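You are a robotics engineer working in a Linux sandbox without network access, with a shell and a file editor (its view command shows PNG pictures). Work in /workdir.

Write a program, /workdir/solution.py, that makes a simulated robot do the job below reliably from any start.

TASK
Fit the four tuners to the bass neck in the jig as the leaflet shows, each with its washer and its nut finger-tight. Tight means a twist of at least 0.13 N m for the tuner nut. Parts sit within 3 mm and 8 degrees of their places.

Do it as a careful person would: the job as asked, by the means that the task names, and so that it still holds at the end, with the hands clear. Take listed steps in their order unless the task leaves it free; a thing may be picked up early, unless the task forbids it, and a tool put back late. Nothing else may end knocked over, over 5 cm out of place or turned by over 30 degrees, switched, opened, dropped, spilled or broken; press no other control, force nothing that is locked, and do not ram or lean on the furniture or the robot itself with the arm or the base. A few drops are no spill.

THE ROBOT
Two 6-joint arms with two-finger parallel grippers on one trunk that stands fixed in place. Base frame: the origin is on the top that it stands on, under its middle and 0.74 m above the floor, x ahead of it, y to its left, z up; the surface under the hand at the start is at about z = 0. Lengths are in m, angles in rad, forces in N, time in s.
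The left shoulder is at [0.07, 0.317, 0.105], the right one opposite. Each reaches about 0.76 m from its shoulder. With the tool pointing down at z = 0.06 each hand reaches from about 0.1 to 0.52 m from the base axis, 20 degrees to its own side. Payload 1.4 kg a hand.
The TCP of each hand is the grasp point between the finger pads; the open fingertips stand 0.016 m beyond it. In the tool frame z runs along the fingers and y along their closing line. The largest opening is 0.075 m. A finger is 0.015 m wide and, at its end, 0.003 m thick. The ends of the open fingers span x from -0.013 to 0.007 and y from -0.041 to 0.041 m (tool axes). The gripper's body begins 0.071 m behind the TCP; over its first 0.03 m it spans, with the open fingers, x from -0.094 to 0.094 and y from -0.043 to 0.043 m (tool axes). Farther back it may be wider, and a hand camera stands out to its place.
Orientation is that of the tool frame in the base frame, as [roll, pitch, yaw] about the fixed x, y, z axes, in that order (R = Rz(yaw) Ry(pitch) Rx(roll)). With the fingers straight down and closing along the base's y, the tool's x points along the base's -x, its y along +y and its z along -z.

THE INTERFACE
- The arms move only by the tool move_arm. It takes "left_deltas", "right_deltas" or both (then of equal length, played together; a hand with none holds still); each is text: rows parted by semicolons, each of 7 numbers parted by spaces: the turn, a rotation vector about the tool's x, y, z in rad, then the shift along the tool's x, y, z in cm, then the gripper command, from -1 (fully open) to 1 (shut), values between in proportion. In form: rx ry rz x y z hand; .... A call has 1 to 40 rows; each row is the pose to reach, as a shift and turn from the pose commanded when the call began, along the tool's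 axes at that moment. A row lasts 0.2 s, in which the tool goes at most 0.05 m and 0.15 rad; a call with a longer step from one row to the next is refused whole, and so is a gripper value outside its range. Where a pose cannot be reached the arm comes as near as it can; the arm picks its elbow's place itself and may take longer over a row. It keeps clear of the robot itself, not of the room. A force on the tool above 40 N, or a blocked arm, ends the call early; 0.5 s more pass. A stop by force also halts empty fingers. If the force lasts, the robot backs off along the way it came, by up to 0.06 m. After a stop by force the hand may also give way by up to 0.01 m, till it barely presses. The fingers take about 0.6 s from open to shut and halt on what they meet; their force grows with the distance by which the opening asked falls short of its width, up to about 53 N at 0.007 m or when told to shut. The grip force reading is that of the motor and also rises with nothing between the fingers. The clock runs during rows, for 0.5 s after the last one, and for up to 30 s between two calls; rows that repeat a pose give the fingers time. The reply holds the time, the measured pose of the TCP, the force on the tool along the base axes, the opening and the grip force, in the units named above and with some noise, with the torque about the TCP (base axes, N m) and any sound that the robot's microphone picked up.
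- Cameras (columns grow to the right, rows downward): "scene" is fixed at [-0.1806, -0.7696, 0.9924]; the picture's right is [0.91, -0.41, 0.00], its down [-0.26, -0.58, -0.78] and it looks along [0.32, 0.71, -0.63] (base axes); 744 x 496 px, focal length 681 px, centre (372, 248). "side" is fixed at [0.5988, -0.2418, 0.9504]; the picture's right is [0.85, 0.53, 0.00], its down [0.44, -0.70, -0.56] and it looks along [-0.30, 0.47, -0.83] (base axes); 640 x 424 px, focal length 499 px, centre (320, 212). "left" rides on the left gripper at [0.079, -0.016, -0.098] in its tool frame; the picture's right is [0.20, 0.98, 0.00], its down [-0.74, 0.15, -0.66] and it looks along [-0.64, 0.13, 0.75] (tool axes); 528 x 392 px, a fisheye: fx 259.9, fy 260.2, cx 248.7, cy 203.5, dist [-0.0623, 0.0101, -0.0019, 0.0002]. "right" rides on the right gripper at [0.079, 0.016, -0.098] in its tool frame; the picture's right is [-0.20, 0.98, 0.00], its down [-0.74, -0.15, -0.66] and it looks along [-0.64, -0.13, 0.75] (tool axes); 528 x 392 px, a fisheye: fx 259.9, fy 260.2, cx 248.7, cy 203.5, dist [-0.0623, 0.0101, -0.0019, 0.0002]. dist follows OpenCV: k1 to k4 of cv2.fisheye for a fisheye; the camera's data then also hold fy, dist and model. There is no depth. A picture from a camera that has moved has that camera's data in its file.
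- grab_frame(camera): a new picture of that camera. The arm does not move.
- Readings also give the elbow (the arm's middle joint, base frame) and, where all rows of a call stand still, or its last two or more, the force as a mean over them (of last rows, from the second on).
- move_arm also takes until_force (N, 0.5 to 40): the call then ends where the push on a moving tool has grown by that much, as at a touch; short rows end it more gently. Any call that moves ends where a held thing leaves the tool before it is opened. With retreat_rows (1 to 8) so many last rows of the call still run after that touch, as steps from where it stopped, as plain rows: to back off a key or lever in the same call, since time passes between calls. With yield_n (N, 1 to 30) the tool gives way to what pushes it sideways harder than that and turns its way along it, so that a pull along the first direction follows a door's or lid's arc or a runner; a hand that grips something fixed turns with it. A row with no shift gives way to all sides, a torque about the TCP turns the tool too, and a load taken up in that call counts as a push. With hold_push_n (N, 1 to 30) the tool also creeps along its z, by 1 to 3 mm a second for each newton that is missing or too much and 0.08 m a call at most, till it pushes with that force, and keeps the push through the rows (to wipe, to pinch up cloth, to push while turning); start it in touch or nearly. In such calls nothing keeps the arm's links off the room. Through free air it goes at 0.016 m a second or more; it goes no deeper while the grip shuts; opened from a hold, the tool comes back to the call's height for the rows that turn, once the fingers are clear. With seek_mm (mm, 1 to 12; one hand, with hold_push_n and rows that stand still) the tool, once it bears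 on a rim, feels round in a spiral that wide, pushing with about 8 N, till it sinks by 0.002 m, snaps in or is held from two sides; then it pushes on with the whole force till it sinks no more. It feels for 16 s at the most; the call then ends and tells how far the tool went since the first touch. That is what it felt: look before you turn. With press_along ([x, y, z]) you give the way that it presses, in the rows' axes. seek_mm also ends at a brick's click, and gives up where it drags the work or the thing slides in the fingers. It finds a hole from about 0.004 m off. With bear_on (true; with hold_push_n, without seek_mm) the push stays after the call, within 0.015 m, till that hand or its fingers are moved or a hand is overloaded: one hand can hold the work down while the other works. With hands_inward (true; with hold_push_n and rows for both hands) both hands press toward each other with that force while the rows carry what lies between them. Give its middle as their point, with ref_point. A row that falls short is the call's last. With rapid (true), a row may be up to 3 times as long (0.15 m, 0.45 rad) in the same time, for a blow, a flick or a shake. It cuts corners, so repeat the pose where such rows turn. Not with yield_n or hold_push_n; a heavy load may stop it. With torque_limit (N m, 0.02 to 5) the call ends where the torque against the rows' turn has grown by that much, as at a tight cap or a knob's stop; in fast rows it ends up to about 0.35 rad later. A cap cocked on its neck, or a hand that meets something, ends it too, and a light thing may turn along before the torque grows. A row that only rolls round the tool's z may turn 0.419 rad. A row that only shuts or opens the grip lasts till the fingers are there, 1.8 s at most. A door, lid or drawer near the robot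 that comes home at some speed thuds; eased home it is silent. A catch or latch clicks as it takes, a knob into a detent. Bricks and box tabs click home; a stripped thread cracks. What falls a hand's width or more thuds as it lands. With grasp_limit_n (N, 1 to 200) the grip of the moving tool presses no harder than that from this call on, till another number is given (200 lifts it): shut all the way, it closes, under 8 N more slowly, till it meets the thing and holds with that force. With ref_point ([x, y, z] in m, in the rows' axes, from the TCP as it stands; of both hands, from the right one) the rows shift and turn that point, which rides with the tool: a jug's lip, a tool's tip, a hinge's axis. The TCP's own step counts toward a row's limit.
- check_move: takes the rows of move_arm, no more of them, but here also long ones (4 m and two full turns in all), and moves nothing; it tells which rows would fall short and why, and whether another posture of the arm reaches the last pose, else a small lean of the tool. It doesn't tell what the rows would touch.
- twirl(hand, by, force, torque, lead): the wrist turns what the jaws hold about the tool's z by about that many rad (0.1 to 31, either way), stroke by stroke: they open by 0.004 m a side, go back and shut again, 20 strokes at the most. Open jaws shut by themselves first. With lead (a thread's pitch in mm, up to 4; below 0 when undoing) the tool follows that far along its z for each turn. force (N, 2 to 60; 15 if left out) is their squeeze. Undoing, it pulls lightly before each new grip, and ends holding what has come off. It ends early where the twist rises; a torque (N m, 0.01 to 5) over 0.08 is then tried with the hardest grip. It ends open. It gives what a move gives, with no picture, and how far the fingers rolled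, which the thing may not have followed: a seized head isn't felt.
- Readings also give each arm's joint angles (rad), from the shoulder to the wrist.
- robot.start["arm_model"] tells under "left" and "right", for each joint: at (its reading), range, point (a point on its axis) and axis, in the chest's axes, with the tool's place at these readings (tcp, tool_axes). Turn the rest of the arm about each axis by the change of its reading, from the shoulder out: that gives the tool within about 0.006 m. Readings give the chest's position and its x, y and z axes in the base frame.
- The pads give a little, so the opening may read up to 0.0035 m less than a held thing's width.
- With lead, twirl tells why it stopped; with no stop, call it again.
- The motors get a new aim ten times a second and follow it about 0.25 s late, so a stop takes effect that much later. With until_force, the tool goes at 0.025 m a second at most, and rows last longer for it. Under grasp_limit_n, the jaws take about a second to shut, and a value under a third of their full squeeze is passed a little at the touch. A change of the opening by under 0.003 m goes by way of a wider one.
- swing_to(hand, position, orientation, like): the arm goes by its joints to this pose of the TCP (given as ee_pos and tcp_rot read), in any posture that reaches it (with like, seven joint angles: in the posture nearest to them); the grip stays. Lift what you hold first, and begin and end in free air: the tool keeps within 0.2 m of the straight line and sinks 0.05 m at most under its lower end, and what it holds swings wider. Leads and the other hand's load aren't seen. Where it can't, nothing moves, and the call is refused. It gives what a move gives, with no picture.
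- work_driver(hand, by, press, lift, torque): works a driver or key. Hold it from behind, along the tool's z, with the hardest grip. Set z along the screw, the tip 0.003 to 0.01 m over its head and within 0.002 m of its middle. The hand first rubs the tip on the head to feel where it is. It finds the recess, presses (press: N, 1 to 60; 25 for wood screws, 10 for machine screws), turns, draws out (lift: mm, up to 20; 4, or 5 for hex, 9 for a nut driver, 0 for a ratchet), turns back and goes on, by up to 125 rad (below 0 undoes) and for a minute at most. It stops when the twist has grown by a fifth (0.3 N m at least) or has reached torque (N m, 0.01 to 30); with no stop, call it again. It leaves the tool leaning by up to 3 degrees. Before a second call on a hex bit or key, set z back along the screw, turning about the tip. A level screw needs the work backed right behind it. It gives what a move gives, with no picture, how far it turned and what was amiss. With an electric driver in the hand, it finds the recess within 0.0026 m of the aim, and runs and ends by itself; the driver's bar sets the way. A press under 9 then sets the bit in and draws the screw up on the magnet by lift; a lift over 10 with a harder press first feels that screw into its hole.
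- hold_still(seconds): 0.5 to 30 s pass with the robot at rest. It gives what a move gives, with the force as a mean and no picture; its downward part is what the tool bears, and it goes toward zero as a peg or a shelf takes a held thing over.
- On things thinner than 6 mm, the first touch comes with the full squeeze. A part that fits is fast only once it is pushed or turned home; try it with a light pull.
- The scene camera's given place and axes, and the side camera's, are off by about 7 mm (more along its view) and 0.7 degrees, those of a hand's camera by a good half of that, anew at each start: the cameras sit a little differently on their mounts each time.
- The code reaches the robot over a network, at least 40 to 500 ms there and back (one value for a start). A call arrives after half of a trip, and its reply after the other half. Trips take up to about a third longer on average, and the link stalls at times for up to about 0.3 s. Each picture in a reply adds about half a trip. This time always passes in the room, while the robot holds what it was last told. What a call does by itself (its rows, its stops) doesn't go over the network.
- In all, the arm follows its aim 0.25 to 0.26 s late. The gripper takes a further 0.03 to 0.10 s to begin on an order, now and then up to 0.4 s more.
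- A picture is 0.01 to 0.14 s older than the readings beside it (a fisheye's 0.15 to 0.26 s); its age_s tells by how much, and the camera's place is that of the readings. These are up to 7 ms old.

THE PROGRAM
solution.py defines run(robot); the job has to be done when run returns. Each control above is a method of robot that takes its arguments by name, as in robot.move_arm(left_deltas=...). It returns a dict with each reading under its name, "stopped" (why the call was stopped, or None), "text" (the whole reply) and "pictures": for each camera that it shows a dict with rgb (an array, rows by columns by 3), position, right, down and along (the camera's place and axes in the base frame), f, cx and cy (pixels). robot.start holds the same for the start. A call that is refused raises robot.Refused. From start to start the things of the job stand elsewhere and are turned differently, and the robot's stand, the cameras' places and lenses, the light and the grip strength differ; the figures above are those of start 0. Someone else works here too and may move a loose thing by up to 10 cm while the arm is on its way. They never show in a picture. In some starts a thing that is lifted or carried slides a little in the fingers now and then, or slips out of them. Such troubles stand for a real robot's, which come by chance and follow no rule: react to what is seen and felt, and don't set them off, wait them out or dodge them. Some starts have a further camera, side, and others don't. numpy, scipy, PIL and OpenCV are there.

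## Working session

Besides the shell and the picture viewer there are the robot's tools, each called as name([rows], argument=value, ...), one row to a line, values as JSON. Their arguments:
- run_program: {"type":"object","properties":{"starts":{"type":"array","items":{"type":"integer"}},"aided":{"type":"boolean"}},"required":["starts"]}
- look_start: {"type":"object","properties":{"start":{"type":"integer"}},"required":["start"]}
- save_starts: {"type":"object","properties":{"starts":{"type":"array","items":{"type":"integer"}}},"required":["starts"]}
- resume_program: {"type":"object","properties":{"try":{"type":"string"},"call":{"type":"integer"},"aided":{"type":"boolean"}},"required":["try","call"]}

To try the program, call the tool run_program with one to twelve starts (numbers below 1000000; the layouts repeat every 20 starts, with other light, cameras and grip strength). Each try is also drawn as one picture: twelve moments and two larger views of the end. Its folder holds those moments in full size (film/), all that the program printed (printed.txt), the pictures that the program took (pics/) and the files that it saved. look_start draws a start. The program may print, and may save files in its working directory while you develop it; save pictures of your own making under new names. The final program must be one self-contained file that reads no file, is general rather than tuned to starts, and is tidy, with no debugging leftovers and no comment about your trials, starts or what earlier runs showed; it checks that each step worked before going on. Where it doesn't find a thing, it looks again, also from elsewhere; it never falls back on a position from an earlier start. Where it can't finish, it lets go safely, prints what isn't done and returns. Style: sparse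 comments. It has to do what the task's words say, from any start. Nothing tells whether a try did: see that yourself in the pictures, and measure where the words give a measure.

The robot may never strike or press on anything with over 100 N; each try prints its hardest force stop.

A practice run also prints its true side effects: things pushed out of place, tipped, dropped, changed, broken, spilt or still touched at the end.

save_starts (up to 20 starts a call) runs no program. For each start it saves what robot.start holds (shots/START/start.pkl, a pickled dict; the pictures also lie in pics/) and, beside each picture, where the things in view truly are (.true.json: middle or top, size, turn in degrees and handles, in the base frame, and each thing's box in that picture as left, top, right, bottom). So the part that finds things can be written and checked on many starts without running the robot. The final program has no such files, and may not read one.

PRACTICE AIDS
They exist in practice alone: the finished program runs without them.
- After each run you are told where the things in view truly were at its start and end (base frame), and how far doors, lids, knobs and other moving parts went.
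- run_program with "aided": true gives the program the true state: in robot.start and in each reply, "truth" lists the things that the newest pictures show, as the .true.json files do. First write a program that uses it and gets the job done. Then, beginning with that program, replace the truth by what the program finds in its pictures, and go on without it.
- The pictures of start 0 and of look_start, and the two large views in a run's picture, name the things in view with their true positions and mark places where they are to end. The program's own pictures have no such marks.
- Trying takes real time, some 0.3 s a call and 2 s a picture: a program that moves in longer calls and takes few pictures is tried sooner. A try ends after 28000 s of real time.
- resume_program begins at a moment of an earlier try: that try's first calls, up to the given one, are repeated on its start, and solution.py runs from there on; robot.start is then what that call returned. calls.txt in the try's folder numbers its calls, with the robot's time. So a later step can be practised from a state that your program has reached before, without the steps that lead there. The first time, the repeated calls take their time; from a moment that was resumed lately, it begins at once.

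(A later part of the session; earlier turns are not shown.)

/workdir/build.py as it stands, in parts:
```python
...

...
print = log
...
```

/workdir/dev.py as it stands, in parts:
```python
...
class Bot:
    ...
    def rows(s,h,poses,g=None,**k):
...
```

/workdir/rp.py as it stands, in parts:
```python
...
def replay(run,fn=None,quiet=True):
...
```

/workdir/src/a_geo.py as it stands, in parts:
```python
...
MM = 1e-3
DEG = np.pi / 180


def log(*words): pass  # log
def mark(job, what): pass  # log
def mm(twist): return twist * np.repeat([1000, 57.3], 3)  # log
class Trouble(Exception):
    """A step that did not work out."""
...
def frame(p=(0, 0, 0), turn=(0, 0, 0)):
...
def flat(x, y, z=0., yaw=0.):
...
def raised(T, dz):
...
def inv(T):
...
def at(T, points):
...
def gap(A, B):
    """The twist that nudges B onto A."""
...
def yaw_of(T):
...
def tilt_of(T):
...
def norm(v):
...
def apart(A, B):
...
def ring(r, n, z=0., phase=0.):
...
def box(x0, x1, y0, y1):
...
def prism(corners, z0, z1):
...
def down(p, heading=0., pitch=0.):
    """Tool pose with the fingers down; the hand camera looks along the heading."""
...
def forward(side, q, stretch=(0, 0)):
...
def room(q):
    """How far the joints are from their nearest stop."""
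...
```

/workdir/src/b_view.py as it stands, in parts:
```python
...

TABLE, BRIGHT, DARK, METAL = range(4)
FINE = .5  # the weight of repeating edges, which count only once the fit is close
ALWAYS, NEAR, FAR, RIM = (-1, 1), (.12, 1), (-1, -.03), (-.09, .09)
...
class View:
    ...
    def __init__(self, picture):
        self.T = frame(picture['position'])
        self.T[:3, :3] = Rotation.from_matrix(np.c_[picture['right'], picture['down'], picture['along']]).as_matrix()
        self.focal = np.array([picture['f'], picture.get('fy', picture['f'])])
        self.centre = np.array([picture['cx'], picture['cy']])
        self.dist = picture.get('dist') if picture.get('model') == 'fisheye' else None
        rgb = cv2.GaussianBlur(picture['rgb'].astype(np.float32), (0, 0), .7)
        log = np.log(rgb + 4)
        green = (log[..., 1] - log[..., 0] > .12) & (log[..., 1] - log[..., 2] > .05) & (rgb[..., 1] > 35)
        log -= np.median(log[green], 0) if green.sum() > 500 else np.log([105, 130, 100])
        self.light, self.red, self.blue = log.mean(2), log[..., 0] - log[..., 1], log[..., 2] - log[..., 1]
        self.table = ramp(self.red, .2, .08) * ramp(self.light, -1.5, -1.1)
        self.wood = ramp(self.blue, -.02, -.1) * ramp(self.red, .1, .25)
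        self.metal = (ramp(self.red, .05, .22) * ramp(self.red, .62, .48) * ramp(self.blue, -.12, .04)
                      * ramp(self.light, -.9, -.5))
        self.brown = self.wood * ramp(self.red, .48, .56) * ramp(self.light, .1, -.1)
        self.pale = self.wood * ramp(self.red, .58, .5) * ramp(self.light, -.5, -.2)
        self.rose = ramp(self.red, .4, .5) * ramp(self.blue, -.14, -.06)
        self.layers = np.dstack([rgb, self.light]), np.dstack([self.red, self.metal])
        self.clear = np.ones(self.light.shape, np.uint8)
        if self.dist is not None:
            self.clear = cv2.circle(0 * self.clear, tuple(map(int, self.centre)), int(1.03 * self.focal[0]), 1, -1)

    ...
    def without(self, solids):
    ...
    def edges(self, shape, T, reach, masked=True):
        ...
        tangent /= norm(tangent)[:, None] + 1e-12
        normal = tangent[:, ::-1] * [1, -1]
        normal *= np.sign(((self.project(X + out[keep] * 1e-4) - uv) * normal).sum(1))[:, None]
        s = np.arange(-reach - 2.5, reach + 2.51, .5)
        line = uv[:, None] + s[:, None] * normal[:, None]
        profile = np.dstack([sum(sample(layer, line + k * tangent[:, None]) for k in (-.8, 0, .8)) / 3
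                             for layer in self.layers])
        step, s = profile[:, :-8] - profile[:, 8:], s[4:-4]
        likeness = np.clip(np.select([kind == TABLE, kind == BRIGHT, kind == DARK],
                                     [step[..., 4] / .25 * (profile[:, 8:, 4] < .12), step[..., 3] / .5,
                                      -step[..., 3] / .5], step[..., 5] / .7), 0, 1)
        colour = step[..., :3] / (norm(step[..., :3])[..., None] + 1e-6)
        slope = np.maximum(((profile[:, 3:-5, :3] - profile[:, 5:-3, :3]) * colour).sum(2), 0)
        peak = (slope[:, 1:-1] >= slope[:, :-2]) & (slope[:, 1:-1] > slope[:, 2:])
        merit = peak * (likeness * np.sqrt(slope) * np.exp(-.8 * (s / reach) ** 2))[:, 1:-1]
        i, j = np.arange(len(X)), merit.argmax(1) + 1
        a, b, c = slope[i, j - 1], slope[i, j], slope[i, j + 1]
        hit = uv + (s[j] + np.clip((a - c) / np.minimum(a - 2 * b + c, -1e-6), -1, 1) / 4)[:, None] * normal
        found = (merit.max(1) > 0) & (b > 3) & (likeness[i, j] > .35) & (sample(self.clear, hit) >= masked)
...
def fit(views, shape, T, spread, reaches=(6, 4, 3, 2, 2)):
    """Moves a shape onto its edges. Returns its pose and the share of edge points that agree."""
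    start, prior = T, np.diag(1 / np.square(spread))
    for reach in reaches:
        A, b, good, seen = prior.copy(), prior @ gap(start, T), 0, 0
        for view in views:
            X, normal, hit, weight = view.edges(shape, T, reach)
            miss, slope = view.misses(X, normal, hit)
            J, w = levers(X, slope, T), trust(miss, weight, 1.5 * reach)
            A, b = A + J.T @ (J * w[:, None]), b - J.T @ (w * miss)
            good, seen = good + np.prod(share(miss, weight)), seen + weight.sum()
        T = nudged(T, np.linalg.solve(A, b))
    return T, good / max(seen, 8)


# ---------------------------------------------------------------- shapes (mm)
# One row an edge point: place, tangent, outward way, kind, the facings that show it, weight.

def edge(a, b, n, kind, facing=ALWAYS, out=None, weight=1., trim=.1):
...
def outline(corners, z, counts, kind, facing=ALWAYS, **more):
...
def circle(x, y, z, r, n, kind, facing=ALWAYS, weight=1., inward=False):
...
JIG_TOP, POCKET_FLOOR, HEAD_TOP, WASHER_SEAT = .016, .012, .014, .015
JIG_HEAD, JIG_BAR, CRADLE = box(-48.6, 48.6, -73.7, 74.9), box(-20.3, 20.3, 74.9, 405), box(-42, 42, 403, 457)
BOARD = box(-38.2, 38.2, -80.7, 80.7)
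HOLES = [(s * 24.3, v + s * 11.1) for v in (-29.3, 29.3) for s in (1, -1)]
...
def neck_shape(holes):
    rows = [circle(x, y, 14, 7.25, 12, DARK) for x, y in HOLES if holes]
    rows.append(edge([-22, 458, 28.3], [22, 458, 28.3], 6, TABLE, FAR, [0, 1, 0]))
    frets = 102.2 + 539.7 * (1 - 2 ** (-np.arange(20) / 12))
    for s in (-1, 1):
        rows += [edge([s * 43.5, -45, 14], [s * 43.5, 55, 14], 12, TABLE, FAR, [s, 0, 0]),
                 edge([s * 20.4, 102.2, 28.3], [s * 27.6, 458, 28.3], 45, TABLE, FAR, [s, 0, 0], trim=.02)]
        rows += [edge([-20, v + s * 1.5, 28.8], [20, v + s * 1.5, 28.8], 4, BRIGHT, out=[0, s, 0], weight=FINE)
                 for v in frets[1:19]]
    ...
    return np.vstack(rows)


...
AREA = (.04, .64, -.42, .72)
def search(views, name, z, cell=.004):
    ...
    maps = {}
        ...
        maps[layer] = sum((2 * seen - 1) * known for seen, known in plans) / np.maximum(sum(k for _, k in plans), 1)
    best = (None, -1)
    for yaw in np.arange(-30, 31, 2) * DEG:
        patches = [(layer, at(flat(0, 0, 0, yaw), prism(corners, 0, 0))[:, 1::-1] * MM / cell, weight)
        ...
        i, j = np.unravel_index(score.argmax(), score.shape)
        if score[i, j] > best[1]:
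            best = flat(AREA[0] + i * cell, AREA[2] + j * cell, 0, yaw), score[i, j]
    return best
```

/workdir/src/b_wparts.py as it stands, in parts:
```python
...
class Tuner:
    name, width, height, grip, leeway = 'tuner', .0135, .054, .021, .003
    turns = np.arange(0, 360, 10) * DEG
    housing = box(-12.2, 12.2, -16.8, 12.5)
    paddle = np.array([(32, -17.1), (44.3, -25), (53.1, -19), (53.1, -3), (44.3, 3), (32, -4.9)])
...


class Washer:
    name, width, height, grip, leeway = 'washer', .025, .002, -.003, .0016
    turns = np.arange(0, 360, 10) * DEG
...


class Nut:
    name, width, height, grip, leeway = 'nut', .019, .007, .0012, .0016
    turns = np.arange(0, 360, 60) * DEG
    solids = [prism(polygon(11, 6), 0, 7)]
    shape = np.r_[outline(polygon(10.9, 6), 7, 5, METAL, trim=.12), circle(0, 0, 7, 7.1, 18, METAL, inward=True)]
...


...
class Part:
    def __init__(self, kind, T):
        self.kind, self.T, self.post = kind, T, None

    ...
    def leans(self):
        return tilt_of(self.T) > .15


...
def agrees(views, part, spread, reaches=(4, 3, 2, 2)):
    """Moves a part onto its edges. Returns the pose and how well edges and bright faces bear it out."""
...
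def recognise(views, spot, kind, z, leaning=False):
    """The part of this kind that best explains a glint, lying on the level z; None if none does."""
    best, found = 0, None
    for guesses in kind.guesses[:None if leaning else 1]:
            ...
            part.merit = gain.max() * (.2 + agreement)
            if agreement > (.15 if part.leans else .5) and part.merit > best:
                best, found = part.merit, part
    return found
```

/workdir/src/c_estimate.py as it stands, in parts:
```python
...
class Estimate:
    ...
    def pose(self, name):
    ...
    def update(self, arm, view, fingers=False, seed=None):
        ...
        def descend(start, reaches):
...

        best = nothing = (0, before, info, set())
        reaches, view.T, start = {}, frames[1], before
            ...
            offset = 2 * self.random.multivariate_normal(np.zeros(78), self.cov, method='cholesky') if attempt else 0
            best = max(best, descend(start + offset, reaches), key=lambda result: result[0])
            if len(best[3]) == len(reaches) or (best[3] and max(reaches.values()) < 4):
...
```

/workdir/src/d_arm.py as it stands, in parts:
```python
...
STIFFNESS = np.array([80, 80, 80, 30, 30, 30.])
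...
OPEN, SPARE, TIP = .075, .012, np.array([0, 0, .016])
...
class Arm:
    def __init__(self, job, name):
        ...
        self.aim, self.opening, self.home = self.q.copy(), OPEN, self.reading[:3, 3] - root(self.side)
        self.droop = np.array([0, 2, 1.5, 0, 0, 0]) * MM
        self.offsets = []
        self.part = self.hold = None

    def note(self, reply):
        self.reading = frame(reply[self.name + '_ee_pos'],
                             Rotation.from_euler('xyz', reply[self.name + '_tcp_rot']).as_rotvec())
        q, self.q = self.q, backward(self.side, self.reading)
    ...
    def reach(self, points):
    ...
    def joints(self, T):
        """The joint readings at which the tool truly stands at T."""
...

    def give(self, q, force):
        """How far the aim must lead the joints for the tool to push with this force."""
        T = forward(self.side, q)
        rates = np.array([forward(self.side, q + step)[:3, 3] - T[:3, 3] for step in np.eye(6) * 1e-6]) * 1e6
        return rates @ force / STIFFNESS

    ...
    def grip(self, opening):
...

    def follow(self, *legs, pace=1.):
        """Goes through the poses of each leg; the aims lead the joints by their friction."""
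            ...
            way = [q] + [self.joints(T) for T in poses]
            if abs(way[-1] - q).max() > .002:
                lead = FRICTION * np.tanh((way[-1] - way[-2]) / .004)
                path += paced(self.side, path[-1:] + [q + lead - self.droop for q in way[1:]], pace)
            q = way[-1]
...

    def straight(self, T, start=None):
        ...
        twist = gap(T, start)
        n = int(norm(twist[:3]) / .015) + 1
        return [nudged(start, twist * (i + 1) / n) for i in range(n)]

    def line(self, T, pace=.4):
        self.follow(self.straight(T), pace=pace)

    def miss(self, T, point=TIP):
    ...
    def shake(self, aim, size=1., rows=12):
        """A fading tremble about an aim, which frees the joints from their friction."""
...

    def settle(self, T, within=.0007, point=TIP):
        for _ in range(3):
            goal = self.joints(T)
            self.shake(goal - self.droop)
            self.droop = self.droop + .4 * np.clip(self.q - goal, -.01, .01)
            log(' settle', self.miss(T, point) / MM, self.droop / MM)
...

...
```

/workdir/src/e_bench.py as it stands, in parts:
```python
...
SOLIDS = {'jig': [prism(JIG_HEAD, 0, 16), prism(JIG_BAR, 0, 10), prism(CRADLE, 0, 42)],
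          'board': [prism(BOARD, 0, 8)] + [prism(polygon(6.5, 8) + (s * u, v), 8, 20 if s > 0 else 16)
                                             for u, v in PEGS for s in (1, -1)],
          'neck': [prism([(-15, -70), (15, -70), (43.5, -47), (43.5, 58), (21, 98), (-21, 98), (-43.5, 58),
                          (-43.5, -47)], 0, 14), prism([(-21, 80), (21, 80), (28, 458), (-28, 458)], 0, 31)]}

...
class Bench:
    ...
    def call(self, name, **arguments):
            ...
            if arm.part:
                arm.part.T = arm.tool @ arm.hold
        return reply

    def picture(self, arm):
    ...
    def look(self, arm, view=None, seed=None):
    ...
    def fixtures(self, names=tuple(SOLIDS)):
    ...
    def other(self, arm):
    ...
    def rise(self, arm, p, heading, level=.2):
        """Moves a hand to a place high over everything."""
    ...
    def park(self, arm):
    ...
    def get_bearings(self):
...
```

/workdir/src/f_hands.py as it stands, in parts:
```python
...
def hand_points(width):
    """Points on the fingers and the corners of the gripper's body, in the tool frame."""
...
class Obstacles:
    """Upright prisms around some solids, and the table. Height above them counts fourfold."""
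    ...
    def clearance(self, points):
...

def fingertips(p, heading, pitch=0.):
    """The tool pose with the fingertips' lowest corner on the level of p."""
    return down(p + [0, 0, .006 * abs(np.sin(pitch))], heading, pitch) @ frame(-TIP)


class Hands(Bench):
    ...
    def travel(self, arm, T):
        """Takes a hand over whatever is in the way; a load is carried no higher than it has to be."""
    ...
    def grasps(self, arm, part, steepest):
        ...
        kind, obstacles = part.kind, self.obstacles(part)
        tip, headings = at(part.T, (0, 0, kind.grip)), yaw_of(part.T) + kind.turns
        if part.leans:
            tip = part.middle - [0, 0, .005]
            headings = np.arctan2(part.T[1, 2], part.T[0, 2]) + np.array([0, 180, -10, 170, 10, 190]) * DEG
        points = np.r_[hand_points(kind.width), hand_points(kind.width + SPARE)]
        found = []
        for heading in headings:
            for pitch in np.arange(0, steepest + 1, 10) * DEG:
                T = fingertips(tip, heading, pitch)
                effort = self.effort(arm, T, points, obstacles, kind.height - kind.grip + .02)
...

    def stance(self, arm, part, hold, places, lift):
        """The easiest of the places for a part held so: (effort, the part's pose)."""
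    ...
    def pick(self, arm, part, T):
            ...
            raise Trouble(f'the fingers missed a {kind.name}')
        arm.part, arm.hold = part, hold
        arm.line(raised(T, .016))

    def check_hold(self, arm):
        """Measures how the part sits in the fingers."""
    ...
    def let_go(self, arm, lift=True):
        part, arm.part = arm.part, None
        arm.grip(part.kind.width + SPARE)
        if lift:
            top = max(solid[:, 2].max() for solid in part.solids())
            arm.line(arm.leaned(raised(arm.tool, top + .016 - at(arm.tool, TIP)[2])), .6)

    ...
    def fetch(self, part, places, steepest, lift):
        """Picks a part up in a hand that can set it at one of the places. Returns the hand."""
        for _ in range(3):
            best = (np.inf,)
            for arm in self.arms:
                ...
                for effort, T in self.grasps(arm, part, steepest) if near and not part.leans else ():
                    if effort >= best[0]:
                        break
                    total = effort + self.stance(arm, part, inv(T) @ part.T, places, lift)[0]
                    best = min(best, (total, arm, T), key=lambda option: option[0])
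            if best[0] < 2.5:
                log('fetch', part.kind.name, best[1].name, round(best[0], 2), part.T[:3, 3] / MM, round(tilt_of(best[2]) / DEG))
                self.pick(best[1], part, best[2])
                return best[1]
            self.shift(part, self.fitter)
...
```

View /workdir/v/a.png

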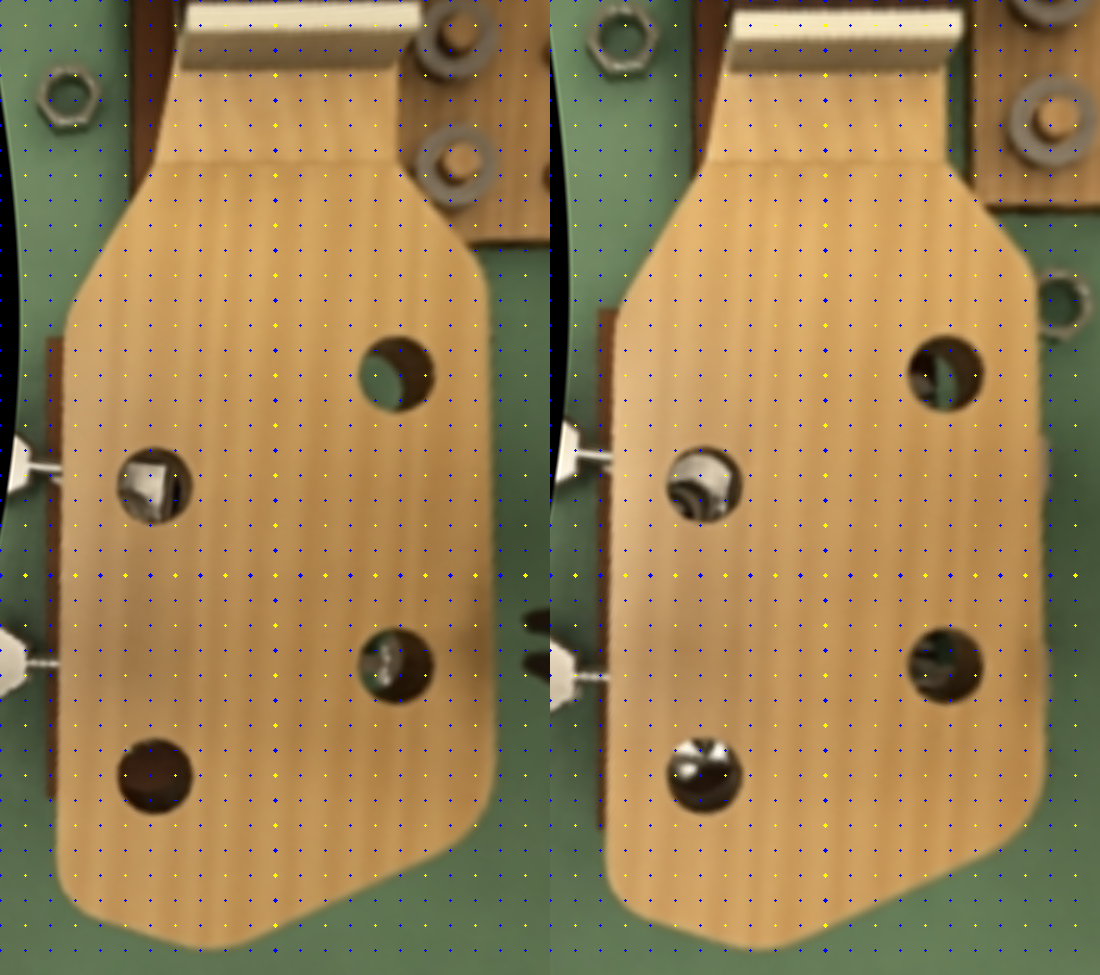

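```bash
cd /workdir
python - <<'E'
def sub(f,*pairs):
    s=open(f).read()
    for a,b in pairs:
        assert s.count(a)==1,(f,a,s.count(a))
        s=s.replace(a,b)
    open(f,'w').write(s)
sub('src/b_view.py',
 ("TABLE, BRIGHT, DARK, METAL = range(4)","TABLE, BRIGHT, DARK, METAL, PALE = range(5)"),
 ("np.dstack([self.red, self.metal])","np.dstack([self.red, self.metal, self.pale])"),
 ("""np.select([kind == TABLE, kind == BRIGHT, kind == DARK],
                                     [step[..., 4] / .25 * (profile[:, 8:, 4] < .12), step[..., 3] / .5,
                                      -step[..., 3] / .5], step[..., 5] / .7), 0, 1)""",
  """np.choose(kind.astype(int), [step[..., 4] / .25 * (profile[:, 8:, 4] < .12), step[..., 3] / .5,
                                                        -step[..., 3] / .5, step[..., 5] / .7, step[..., 6] / .7]), 0, 1)"""),
 ("BOARD = box(","HEAD = np.array([(-44, -61), (-38, -68), (-13, -75), (39, -52), (44.2, -43), (42.6, 59), (24.4, 82), (-24.4, 82),\n                 (-42.3, 53)])\nBOARD = box("),
 ("    rows = [circle(x, y, 14, 7.25, 12, DARK) for x, y in HOLES if holes]\n",
  "    rows = [circle(x, y, 14, 7.5, 12, PALE, inward=True) for x, y in HOLES if holes]\n    rows.append(outline(HEAD, 14, (0, 5, 10, 0, 16, 5, 0, 6, 16), PALE, FAR, trim=.12))\n"),
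 ("""        rows += [edge([s * 43.5, -45, 14], [s * 43.5, 55, 14], 12, TABLE, FAR, [s, 0, 0]),
                 edge([s * 20.4, 102.2, 28.3], [s * 27.6, 458, 28.3], 45, TABLE, FAR, [s, 0, 0], trim=.02)]
""","""        rows.append(edge([s * 20.4, 102.2, 28.3], [s * 27.6, 458, 28.3], 45, TABLE, FAR, [s, 0, 0], trim=.02))
"""))
sub('src/e_bench.py',
 ("""[prism([(-15, -70), (15, -70), (43.5, -47), (43.5, 58), (21, 98), (-21, 98), (-43.5, 58),
                          (-43.5, -47)], 0, 14), prism(""","[prism(HEAD, 0, 14), prism("))
sub('src/d_arm.py',
 ("        self.droop = np.array([0, 2, 1.5, 0, 0, 0]) * MM\n        self.offsets = []\n        self.part = self.hold = None\n",
  "        self.offsets = []\n        self.carry(None)\n\n    def carry(self, part, hold=None):\n        self.part, self.hold, self.droop = part, hold, DROOP\n"),
 ("SHAKE =","DROOP = np.array([0, 2, 1.5, 0, 0, 0]) * MM\nSHAKE ="),
 ("""    def give(self, q, force):
        \"\"\"How far the aim must lead the joints for the tool to push with this force.\"\"\"
        T = forward(self.side, q)
""","""    def aim_for(self, q, push=0):
        \"\"\"The aim at which the joints rest at q while the tool bears its load and pushes with this force.\"\"\"
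        T, force = forward(self.side, q), push + UP * (self.part.kind.weight if self.part else 0)
"""),
 ("return rates @ force / STIFFNESS","return q - self.droop + rates @ force / STIFFNESS"),
 ("def follow(self, *legs, pace=1.):","def follow(self, *legs, pace=1., push=0):"),
 ("if abs(way[-1] - q).max() > .002:","if abs(way[-1] - q).max() > .002 or np.any(push):"),
 ("[q + lead - self.droop for q in way[1:]]","[self.aim_for(q, push) + lead for q in way[1:]]"),
 ("n = int(norm(twist[:3]) / .015) + 1","n = int(max(norm(twist[:3]) / .015, norm(twist[3:]) / .05)) + 1"),
 ("""    def line(self, T, pace=.4):
        self.follow(self.straight(T), pace=pace)""","""    def line(self, T, pace=.4, push=0):
        self.follow(self.straight(T), pace=pace, push=push)"""),
 ("""    def settle(self, T, within=.0007, point=TIP):
        for _ in range(3):
            goal = self.joints(T)
            self.shake(goal - self.droop)
""","""    def settle(self, T, within=.001, point=TIP, tries=3):
        for _ in range(tries):
            goal = self.joints(T)
            self.shake(self.aim_for(goal))
"""))
sub('src/a_geo.py',("DEG = np.pi / 180\n","DEG = np.pi / 180\nUP = np.array([0, 0, 1.])\n"))
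sub('src/b_wparts.py',
 ("name, width, height, grip, leeway = 'tuner', .0135, .054, .021, .003","name, width, height, grip, leeway, weight = 'tuner', .0135, .054, .021, .003, .9"),
 ("name, width, height, grip, leeway = 'washer', .025, .002, -.003, .0016","name, width, height, grip, leeway, weight = 'washer', .025, .002, -.003, .0016, 0"),
 ("name, width, height, grip, leeway = 'nut', .019, .007, .0012, .0016","name, width, height, grip, leeway, weight = 'nut', .019, .007, .0012, .0016, .1"),
 ("self.kind, self.T, self.post = kind, T, None","self.kind, self.T, self.post, self.views = kind, T, None, []"),
 ("return tilt_of(self.T) > .15","return self.kind is Nut and tilt_of(self.T) > .15"),
 ("            if agreement > (.15 if part.leans else .5) and part.merit > best:\n","            part.views = views if part.leans else []\n            if agreement > (.15 if part.leans else .5) and part.merit > best:\n"))
sub('src/f_hands.py',
 ("""        tip, headings = at(part.T, (0, 0, kind.grip)), yaw_of(part.T) + kind.turns
        if part.leans:
            tip = part.middle - [0, 0, .005]
""","""        base, headings = part.T @ flat(0, 0, max(kind.grip, .0005 - part.T[2, 3])), kind.turns
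        if part.leans:
            base = frame(part.middle - [0, 0, .005])
"""),
 ("T = fingertips(tip, heading, pitch)","T = base @ fingertips(heading, pitch)"),
 ('''def fingertips(p, heading, pitch=0.):
    """The tool pose with the fingertips' lowest corner on the level of p."""
    return down(p + [0, 0, .006 * abs(np.sin(pitch))], heading, pitch) @ frame(-TIP)''',
  '''def fingertips(heading, pitch):
    """The tool pose with the fingertips' lowest corner on the level of the origin."""
    return down(UP * .006 * abs(np.sin(pitch)), heading, pitch) @ frame(-TIP)'''),
 ("        if part.leans:\n            T, agreement = agrees(views + part.views","        if part.views:\n            T, agreement = agrees(views + part.views"),
 ("        arm.part, arm.hold = part, hold\n","        part.views = []\n        arm.carry(part, hold)\n"),
 ("""        part.T = arm.tool @ arm.hold
        T, agreement = agrees([view], part, (.0015, .0015, .0007, .04, .04, .06), (6, 4, 3, 2, 2))
""","""        guesses = [Part(part.kind, arm.tool @ flat(0, 0, slide) @ arm.hold) for slide in part.kind.slides]
        fits = [agrees([view], guess, (.0015, .0015, .002, .04, .04, .06), (6, 4, 3, 2, 2)) for guess in guesses]
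        T, agreement = fits[0] if fits[0][1] > .6 else best(fits)
"""),
 ("        part, arm.part = arm.part, None\n        arm.grip(part.kind.width + SPARE)\n","        part = arm.part\n        arm.carry(None)\n        arm.grip(part.kind.width + SPARE)\n"),
 ("best = (np.inf,)","choice = (np.inf,)"),("if effort >= best[0]:","if effort >= choice[0]:"),
 ("best = min(best, (total, arm, T), key=lambda option: option[0])","choice = min(choice, (total, arm, T), key=lambda option: option[0])"),
 ("""            if best[0] < 2.5:
                log('fetch', part.kind.name, best[1].name, round(best[0], 2), part.T[:3, 3] / MM, round(tilt_of(best[2]) / DEG))
                self.pick(best[1], part, best[2])
                return best[1]""","""            if choice[0] < 2.5:
                total, arm, T = choice
                log('fetch', part.kind.name, arm.name, round(total, 2), part.T[:3, 3] / MM, round(tilt_of(T) / DEG))
                self.pick(arm, part, T)
                return arm"""))
s=open('src/b_wparts.py').read()
s=s.replace("    turns = np.arange(0, 360, 10) * DEG\n    housing","    turns, slides = np.arange(0, 360, 10) * DEG, (0, .005, .01, .015, .02)\n    housing")
s=s.replace("    turns = np.arange(0, 360, 10) * DEG\n    solids","    turns, slides = np.arange(0, 360, 10) * DEG, (0, .002)\n    solids")
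s=s.replace("    turns = np.arange(0, 360, 60) * DEG\n","    turns, slides = np.arange(0, 360, 60) * DEG, (0, .003)\n")
s=s.replace("    best, found = 0, None","    merit, found = 0, None").replace("part.merit > best:\n                best, found = part.merit","part.merit > merit:\n                merit, found = part.merit")
open('src/b_wparts.py','w').write(s)
s=open('src/b_view.py').read()
s=s.replace('''    return T, good / max(seen, 8)
''','''    return T, good / max(seen, 8)


def best(fits):
    return max(fits, key=lambda pair: pair[1])
''').replace("    best = (None, -1)\n","    found = []\n").replace("""        if score[i, j] > best[1]:
            best = flat(AREA[0] + i * cell, AREA[2] + j * cell, 0, yaw), score[i, j]
    return best""","""        found.append((flat(AREA[0] + i * cell, AREA[2] + j * cell, 0, yaw), score[i, j]))
    return best(found)""")
open('src/b_view.py','w').write(s)
s=open('src/c_estimate.py').read()
s=s.replace("best = nothing =","result = nothing =").replace("best = max(best, descend(start + offset, reaches), key=lambda result: result[0])","result = max(result, descend(start + offset, reaches), key=lambda result: result[0])").replace("best[","result[")
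open('src/c_estimate.py','w').write(s)
E
cat > src/g_job.py <<'E'
# ---------------------------------------------------------------- the job

NECK_SEAT, THREAD_TOP, POST_TOP, BALANCE = .023, .047, .066, .2


class Neck:
    name, width, weight, solids = 'neck', .049, 2.8, SOLIDS['neck']


class Job(Hands):
    stage = 'tuners'

    @property
    def jig(self):
        return self.estimate.pose('jig')

    @property
    def fitter(self):
        """The arm that is best placed for the jig's head."""
        return min(self.arms, key=lambda arm: abs(arm.reach(self.jig[:3, 3]) - .27))

    def pocket(self, post):
        u, v = HOLES[post]
        return self.jig @ flat(u * MM, v * MM, POCKET_FLOOR, 0 if u > 0 else np.pi)

    def fitted(self, kind):
        return [part for part in self.parts if part.kind is kind and part.post is not None]

    def open_posts(self, kind):
        return sorted({0, 1, 2, 3} - {part.post for part in self.fitted(kind)})

    def loose(self, kind):
        return sorted((part for part in self.parts if part.kind is kind and part.post is None),
                      key=lambda part: apart(part.T, self.jig))

    def next_part(self, kind):
        if not self.loose(kind):
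            raise Trouble(f'a {kind.name} is not to be found')
        return self.loose(kind)[0]

    def peer(self, arm, u, v, z):
        """Looks at the jig's head from above."""
        self.park(self.other(arm))
        arm.opening = .004
        self.rise(arm, at(self.jig, (u, v, z)), yaw_of(self.jig))
        return self.look(arm)

    def tipped(self, post, side, tip, short, z):
        """A tuner with one inner corner of its housing tipped down, `short` of that corner of its pocket."""
        corner = np.array([-12.2, 12.5 if side > 0 else -16.8, 0]) * MM
        turn = np.array([-6 * side, -7, 0]) * DEG * tip
        return self.pocket(post) @ frame(corner + [short, -side * short, z], turn) @ frame(-corner)

    def seat_tuner(self):
        """Tips one corner into the pocket, slides it home and lowers the rest."""
        part, posts = self.next_part(Tuner), self.open_posts(Tuner)
        arm = self.fetch(part, [self.pocket(post) for post in posts], 10, .03)
        post, side = min(((post, side) for post in posts for side in (-1, 1)), key=lambda way: sum(
            self.stance(arm, part, arm.hold, [T], .03)[0] for T in (self.pocket(way[0]), self.tipped(*way, 1, .0025, .002))))
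        self.travel(arm, self.tipped(post, side, 1, .0025, .022) @ inv(arm.hold))
        self.check_hold(arm)
        inward, grasp = self.pocket(post)[:3, :3] @ (-1, side, 0), inv(arm.hold)
        arm.settle(self.tipped(post, side, 1, .0025, .007) @ grasp, .0012, arm.hold[:3, 3])
        for tip, short, z, sideways, downward in ((1, .0025, .001, 0, 1.5), (1, -.0007, .001, 2.5, 2), (0, -.0007, 0, 2.5, 3)):
            arm.line(self.tipped(post, side, tip, short, z) @ grasp, .2, sideways * inward - downward * UP)
            log(' in', side, mm(gap(inv(self.pocket(post)) @ part.T, inv(self.pocket(post)) @ self.tipped(post, side, tip, short, z))), arm.force)
        arm.shake(arm.aim_for(arm.joints(self.pocket(post) @ grasp), -2 * UP), .6, 8)
        log(' home', post, mm(gap(inv(self.pocket(post)) @ part.T, np.eye(4))), arm.force)
        self.let_go(arm)
        part.T, part.post = self.pocket(post), post

    def check_tuners(self):
        views = [self.peer(self.right, .035, v, .11) for v in (-.07, .07)]
        for part in self.fitted(Tuner):
            pocket, seen = self.pocket(part.post), [view.without(self.solids(part)) for view in views]
            guesses = [pocket] + [pocket @ frame((-y / 70, x / 70, .002), (-x, -y, 0)) for x, y, _ in ring(.13, 8)]
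            guesses = [pocket] + [pocket @ frame((-y / 50, x / 50, .002), (x, y, 0)) for x, y, _ in ring(.13, 8)]
            fits = [agrees(seen, Part(Tuner, T), (.002, .002, .002, .1, .1, .1), (5, 4, 3, 2, 2, 2)) for T in guesses]
            part.T, agreement = best(fits)
            log(' tuner', part.post, round(agreement, 2), mm(gap(inv(pocket) @ part.T, np.eye(4))), round(fits[0][1], 2), mm(gap(inv(pocket) @ fits[0][0], np.eye(4))))
            if agreement < .3:
                self.parts.remove(part)
            elif tilt_of(part.T) > 4 * DEG or norm(part.T[:3, 3] - pocket[:3, 3]) > .0024:
                part.post, part.views = None, seen
        if not self.open_posts(Tuner):
            self.stage = 'neck'

    def neck_grasp(self, arm):
        """The tool pose on the neck's shaft with which the whole way is easiest."""
        start, goal = self.estimate.pose('neck'), raised(self.jig, NECK_SEAT)
        way = start, raised(start, .055), raised(self.jig, .088), goal
        obstacles, points = Obstacles(self.fixtures(['jig', 'board']) + self.solids()), hand_points(Neck.width + SPARE)
        found = []
        for shift in (0, -.01, .01, -.02, .02):
            for pitch in np.arange(0, 46, 5) * DEG:
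                grasp = flat(0, BALANCE + shift, .004) @ fingertips(-np.pi / 2, pitch)
                slack = min(room(arm.joints(T @ grasp)) for T in way)
                if slack > .05 and min(obstacles.clearance(at(T @ grasp, points)) for T in (start, goal)) > .002:
                    found.append((grasp, -2 * pitch - 40 * abs(shift) - 6 * max(.2 - slack, 0)))
        if not found:
            raise Trouble('there is no way to take hold of the neck')
        log('neck grasp', best(found)[1], best(found)[0][:3, 3] / MM, tilt_of(best(found)[0]) / DEG)
        return best(found)[0]

    def sight_neck(self, eye):
        """Measures how the neck lies in the left hand. Returns how far it has slid."""
        arm, view = self.left, self.picture(eye).without(eye.solids())
        guess, fits = arm.tool @ arm.hold, []
        for slide in (0, .007, .014, .021, -.007):
            fits.append(fit([view], neck_shape(True), raised(guess, -slide), (.005, .005, .01, .05, .03, .03),
                            (10, 8, 6, 4, 3, 2, 2)))
            if fits[-1][1] > .7:
                break
        T, agreement = best(fits)
        log(' neck', eye.name, round(agreement, 2), mm(gap(T @ flat(0, BALANCE), guess @ flat(0, BALANCE))),
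            'on jig', mm(gap(inv(self.jig) @ T, np.eye(4))), arm.force)
        if agreement < .4:
            raise Trouble('the neck is not to be seen')
        arm.part.T, arm.hold = T, inv(arm.tool) @ T
        return norm(at(T, (0, BALANCE, 0)) - at(guess, (0, BALANCE, 0)))

    def lift_neck(self):
        arm = self.left
        grasp = self.neck_grasp(arm)
        arm.opening = Neck.width + SPARE
        self.travel(arm, raised(self.estimate.pose('neck') @ grasp, .045))
        for _ in range(4):
            self.look(arm)
            T = self.estimate.pose('neck') @ grasp
            arm.line(raised(T, .008))
            arm.settle(T, .002)
            self.look(arm)
            neck = Part(Neck, self.estimate.pose('neck'))
            hold = inv(arm.tool) @ neck.T
            arm.grip(0)
            log(' grip', arm.width / MM, arm.miss(T) / MM, arm.force)
            arm.carry(neck, hold)
            arm.line(raised(T, .025), .3)
            if self.sight_neck(arm) < .005:
                return
            arm.line(raised(arm.tool, -neck.T[2, 3]), .3)
            self.let_go(arm, False)

    def set_neck(self):
        arm, jig = self.left, self.jig
        self.peer(self.right, .035, -.01, .15)
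        self.lift_neck()
        for places in ((raised(arm.part.T, .03), jig @ flat(.11, 0, .055)), (jig @ flat(.11, 0, .088), raised(jig, .088))):
            up, over = (T @ inv(arm.hold) for T in places)
            arm.follow(arm.straight(up), arm.straight(over, up), pace=.4)
            self.sight_neck(arm)
        self.stage = 'lower'

    def bring_neck(self, level, within, tries):
        """Steers the headstock to a level over the posts; returns how much too high it stays."""
        arm, goal = self.left, raised(self.jig, level)
        log('level', level)
        for _ in range(tries):
            arm.settle(goal @ inv(arm.hold), within, arm.hold[:3, 3], 2)
            self.sight_neck(self.right)
            if norm(gap(arm.part.T, goal)[:3] * [1, 1, .4]) < within:
                break
        return arm.part.T[2, 3] - level

    def lower_neck(self):
        arm, eye = self.left, self.right
        self.sight_neck(eye)
        for level, within, tries in ((.072, .001, 4), (.06, .002, 1), (.051, .001, 2), (.042, .002, 2), (.032, .002, 2), (.022, .002, 2)):
            self.bring_neck(level, within, tries)
        self.let_go(arm)
        self.picture(eye)
        self.picture(arm)
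        self.stage = 'washers'

    def next_step(self):
        if self.stage == 'tuners':
            return self.seat_tuner if self.open_posts(Tuner) else self.check_tuners
        if self.stage == 'neck':
            return self.set_neck
        if self.stage == 'lower':
            return self.lower_neck

    def work(self):
        if not self.parts:
            self.get_bearings()
        for _ in range(12):
            step = self.next_step()
            if step is None:
                break
            step()
            mark(self, step.__name__)


def run(robot):
    Job(robot).work()
E
sed -i '/frame((-y \/ 70, x \/ 70/d' src/g_job.py
python build.py dev && python - <<'E'
from rp import *
for st in (15,16):
    b=replay(f'010_start{st}',lambda b:b.get_bearings(),quiet=True)
    print(len(b.parts),[ (sorted(v.agreed),sorted(v.missed)) for v in b.looks if v.missed])
E
```

```text
12 []
12 []
```

run_program(starts=[15,16,2])

```text
start 15: the program ran to its end; ended at 456 s after 222 calls; force stops 0; side effects: none; picture: runs/013_start15/film.png
truly, at the start (base frame, m): bass neck middle [0.474, -0.014, 0.016], turned -91.0 degrees; bass tuner middle [0.359, 0.351, 0.027], turned -46.0 degrees; tuner washer middle [0.338, 0.075, 0.016], turned 90.0 degrees; bass tuner middle [0.36, 0.269, 0.027], turned -113.0 degrees; tuner washer middle [0.338, 0.035, 0.016], turned 90.0 degrees; bass tuner middle [0.356, 0.195, 0.027], turned -96.0 degrees; tuner washer middle [0.338, -0.005, 0.016], turned 90.0 degrees; bass tuner middle [0.371, 0.132, 0.027], turned -93.0 degrees; tuner washer middle [0.338, -0.045, 0.016], turned 90.0 degrees; tuner nut middle [0.239, 0.338, 0.004], turned 162.0 degrees; tuner nut middle [0.349, -0.152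, 0.004], turned -62.0 degrees; tuner nut middle [0.275, 0.181, 0.014], turned 37.0 degrees; tuner nut middle [0.337, -0.103, 0.004], turned 86.0 degrees; scrap tray middle [0.392, -0.395, 0.016], turned -90.0 degrees; blown tube middle [0.247, -0.405, 0.052], turned -90.0 degrees; tube rest middle [0.247, -0.405, 0.01], turned -90.0 degrees
truly, at the end (base frame, m): bass neck middle [0.474, -0.014, 0.016], turned -91.0 degrees; bass tuner middle [0.301, -0.196, 0.039], turned -89.0 degrees; tuner washer middle [0.338, 0.075, 0.016], turned 90.0 degrees; bass tuner middle [0.301, -0.137, 0.039], turned -89.0 degrees; tuner washer middle [0.338, 0.035, 0.016], turned 90.0 degrees; bass tuner middle [0.213, -0.148, 0.039], turned 91.0 degrees; tuner washer middle [0.338, -0.005, 0.016], turned 90.0 degrees; bass tuner middle [0.213, -0.206, 0.039], turned 91.0 degrees; tuner washer middle [0.338, -0.045, 0.016], turned 90.0 degrees; tuner nut middle [0.239, 0.338, 0.004], turned 162.0 degrees; tuner nut middle [0.349, -0.152, 0.004], turned -62.0 degrees; tuner nut middle [0.275, 0.181, 0.014], turned 37.0 degrees; tuner nut middle [0.337, -0.103, 0.004], turned 86.0 degrees; blown tube middle [0.247, -0.405, 0.052], turned -90.0 degrees; tube rest middle [0.247, -0.405, 0.01], turned -90.0 degrees; scrap tray middle [0.392, -0.395, 0.016], turned -90.0 degrees

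start 16: the program ran to its end; ended at 445 s after 200 calls; force stops 0; side effects: none; picture: runs/013_start16/film.png
truly, at the start (base frame, m): bass neck middle [0.473, -0.016, 0.016], turned -89.0 degrees; bass tuner middle [0.376, 0.358, 0.027], turned -88.0 degrees; tuner washer middle [0.338, 0.075, 0.016], turned 90.0 degrees; bass tuner middle [0.352, 0.273, 0.027], turned -88.0 degrees; tuner washer middle [0.338, 0.035, 0.016], turned 90.0 degrees; bass tuner middle [0.305, 0.148, 0.027], turned -156.0 degrees; tuner washer middle [0.338, -0.005, 0.016], turned 90.0 degrees; bass tuner middle [0.535, 0.319, 0.027], turned 25.0 degrees; tuner washer middle [0.338, -0.045, 0.016], turned 90.0 degrees; tuner nut middle [0.296, -0.034, 0.004], turned 172.0 degrees; tuner nut middle [0.272, 0.387, 0.004], turned 148.0 degrees; tuner nut middle [0.344, -0.093, 0.004], turned -166.0 degrees; tuner nut middle [0.216, -0.015, 0.004], turned 96.0 degrees; scrap tray middle [0.392, -0.395, 0.016], turned -90.0 degrees; blown tube middle [0.247, -0.405, 0.052], turned -90.0 degrees; tube rest middle [0.247, -0.405, 0.01], turned -90.0 degrees
truly, at the end (base frame, m): bass neck middle [0.257, 0.015, 0.04], turned -90.0 degrees; bass tuner middle [0.302, -0.138, 0.039], turned -90.0 degrees; tuner washer middle [0.338, 0.075, 0.016], turned 90.0 degrees; bass tuner middle [0.213, -0.206, 0.039], turned 90.0 degrees; tuner washer middle [0.338, 0.035, 0.016], turned 90.0 degrees; bass tuner middle [0.213, -0.148, 0.039], turned 90.0 degrees; tuner washer middle [0.338, -0.005, 0.016], turned 90.0 degrees; bass tuner middle [0.302, -0.196, 0.039], turned -89.0 degrees; tuner washer middle [0.338, -0.045, 0.016], turned 90.0 degrees; tuner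 nut middle [0.296, -0.034, 0.004], turned 172.0 degrees; tuner nut middle [0.344, -0.093, 0.004], turned -166.0 degrees; tuner nut middle [0.216, -0.015, 0.004], turned 96.0 degrees; peg board middle [0.357, 0.015, 0.01], turned -90.0 degrees; blown tube middle [0.247, -0.405, 0.052], turned -90.0 degrees; tube rest middle [0.247, -0.405, 0.01], turned -90.0 degrees; scrap tray middle [0.392, -0.395, 0.016], turned -90.0 degrees

start 2: the program ran to its end; ended at 60 s after 28 calls; force stops 0; side effects: none; picture: runs/013_start2/film.png
truly, at the start (base frame, m): bass neck middle [0.469, 0.037, 0.016], turned -91.0 degrees; bass tuner middle [0.157, 0.224, 0.027], turned 80.0 degrees; tuner washer middle [0.338, 0.089, 0.016], turned 94.0 degrees; bass tuner middle [0.365, 0.287, 0.027], turned -113.0 degrees; tuner washer middle [0.341, 0.049, 0.016], turned 94.0 degrees; bass tuner middle [0.411, 0.384, 0.027], turned 50.0 degrees; tuner washer middle [0.343, 0.009, 0.016], turned 94.0 degrees; bass tuner middle [0.34, 0.192, 0.027], turned 140.0 degrees; tuner washer middle [0.346, -0.031, 0.016], turned 94.0 degrees; tuner nut middle [0.371, -0.088, 0.004], turned -52.0 degrees; tuner nut middle [0.378, -0.146, 0.004], turned 105.0 degrees; tuner nut middle [0.29, 0.007, 0.004], turned -113.0 degrees; tuner nut middle [0.247, -0.051, 0.014], turned -167.0 degrees; scrap tray middle [0.392, -0.395, 0.016], turned -90.0 degrees; blown tube middle [0.247, -0.405, 0.052], turned -90.0 degrees; tube rest middle [0.247, -0.405, 0.01], turned -90.0 degrees
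truly, at the end (base frame, m): bass neck middle [0.469, 0.037, 0.016], turned -91.0 degrees; bass tuner middle [0.157, 0.224, 0.027], turned 80.0 degrees; tuner washer middle [0.338, 0.089, 0.016], turned 94.0 degrees; bass tuner middle [0.365, 0.287, 0.027], turned -113.0 degrees; tuner washer middle [0.341, 0.049, 0.016], turned 94.0 degrees; bass tuner middle [0.411, 0.384, 0.027], turned 50.0 degrees; tuner washer middle [0.343, 0.009, 0.016], turned 94.0 degrees; bass tuner middle [0.397, 0.171, 0.027], turned 141.0 degrees; tuner washer middle [0.346, -0.031, 0.016], turned 94.0 degrees; tuner nut middle [0.371, -0.088, 0.004], turned -52.0 degrees; tuner nut middle [0.378, -0.146, 0.004], turned 105.0 degrees; tuner nut middle [0.29, 0.007, 0.004], turned -113.0 degrees; tuner nut middle [0.247, -0.051, 0.014], turned -167.0 degrees; peg board middle [0.361, 0.031, 0.01], turned -86.0 degrees; blown tube middle [0.247, -0.405, 0.052], turned -90.0 degrees; scrap tray middle [0.392, -0.395, 0.016], turned -90.0 degrees
```

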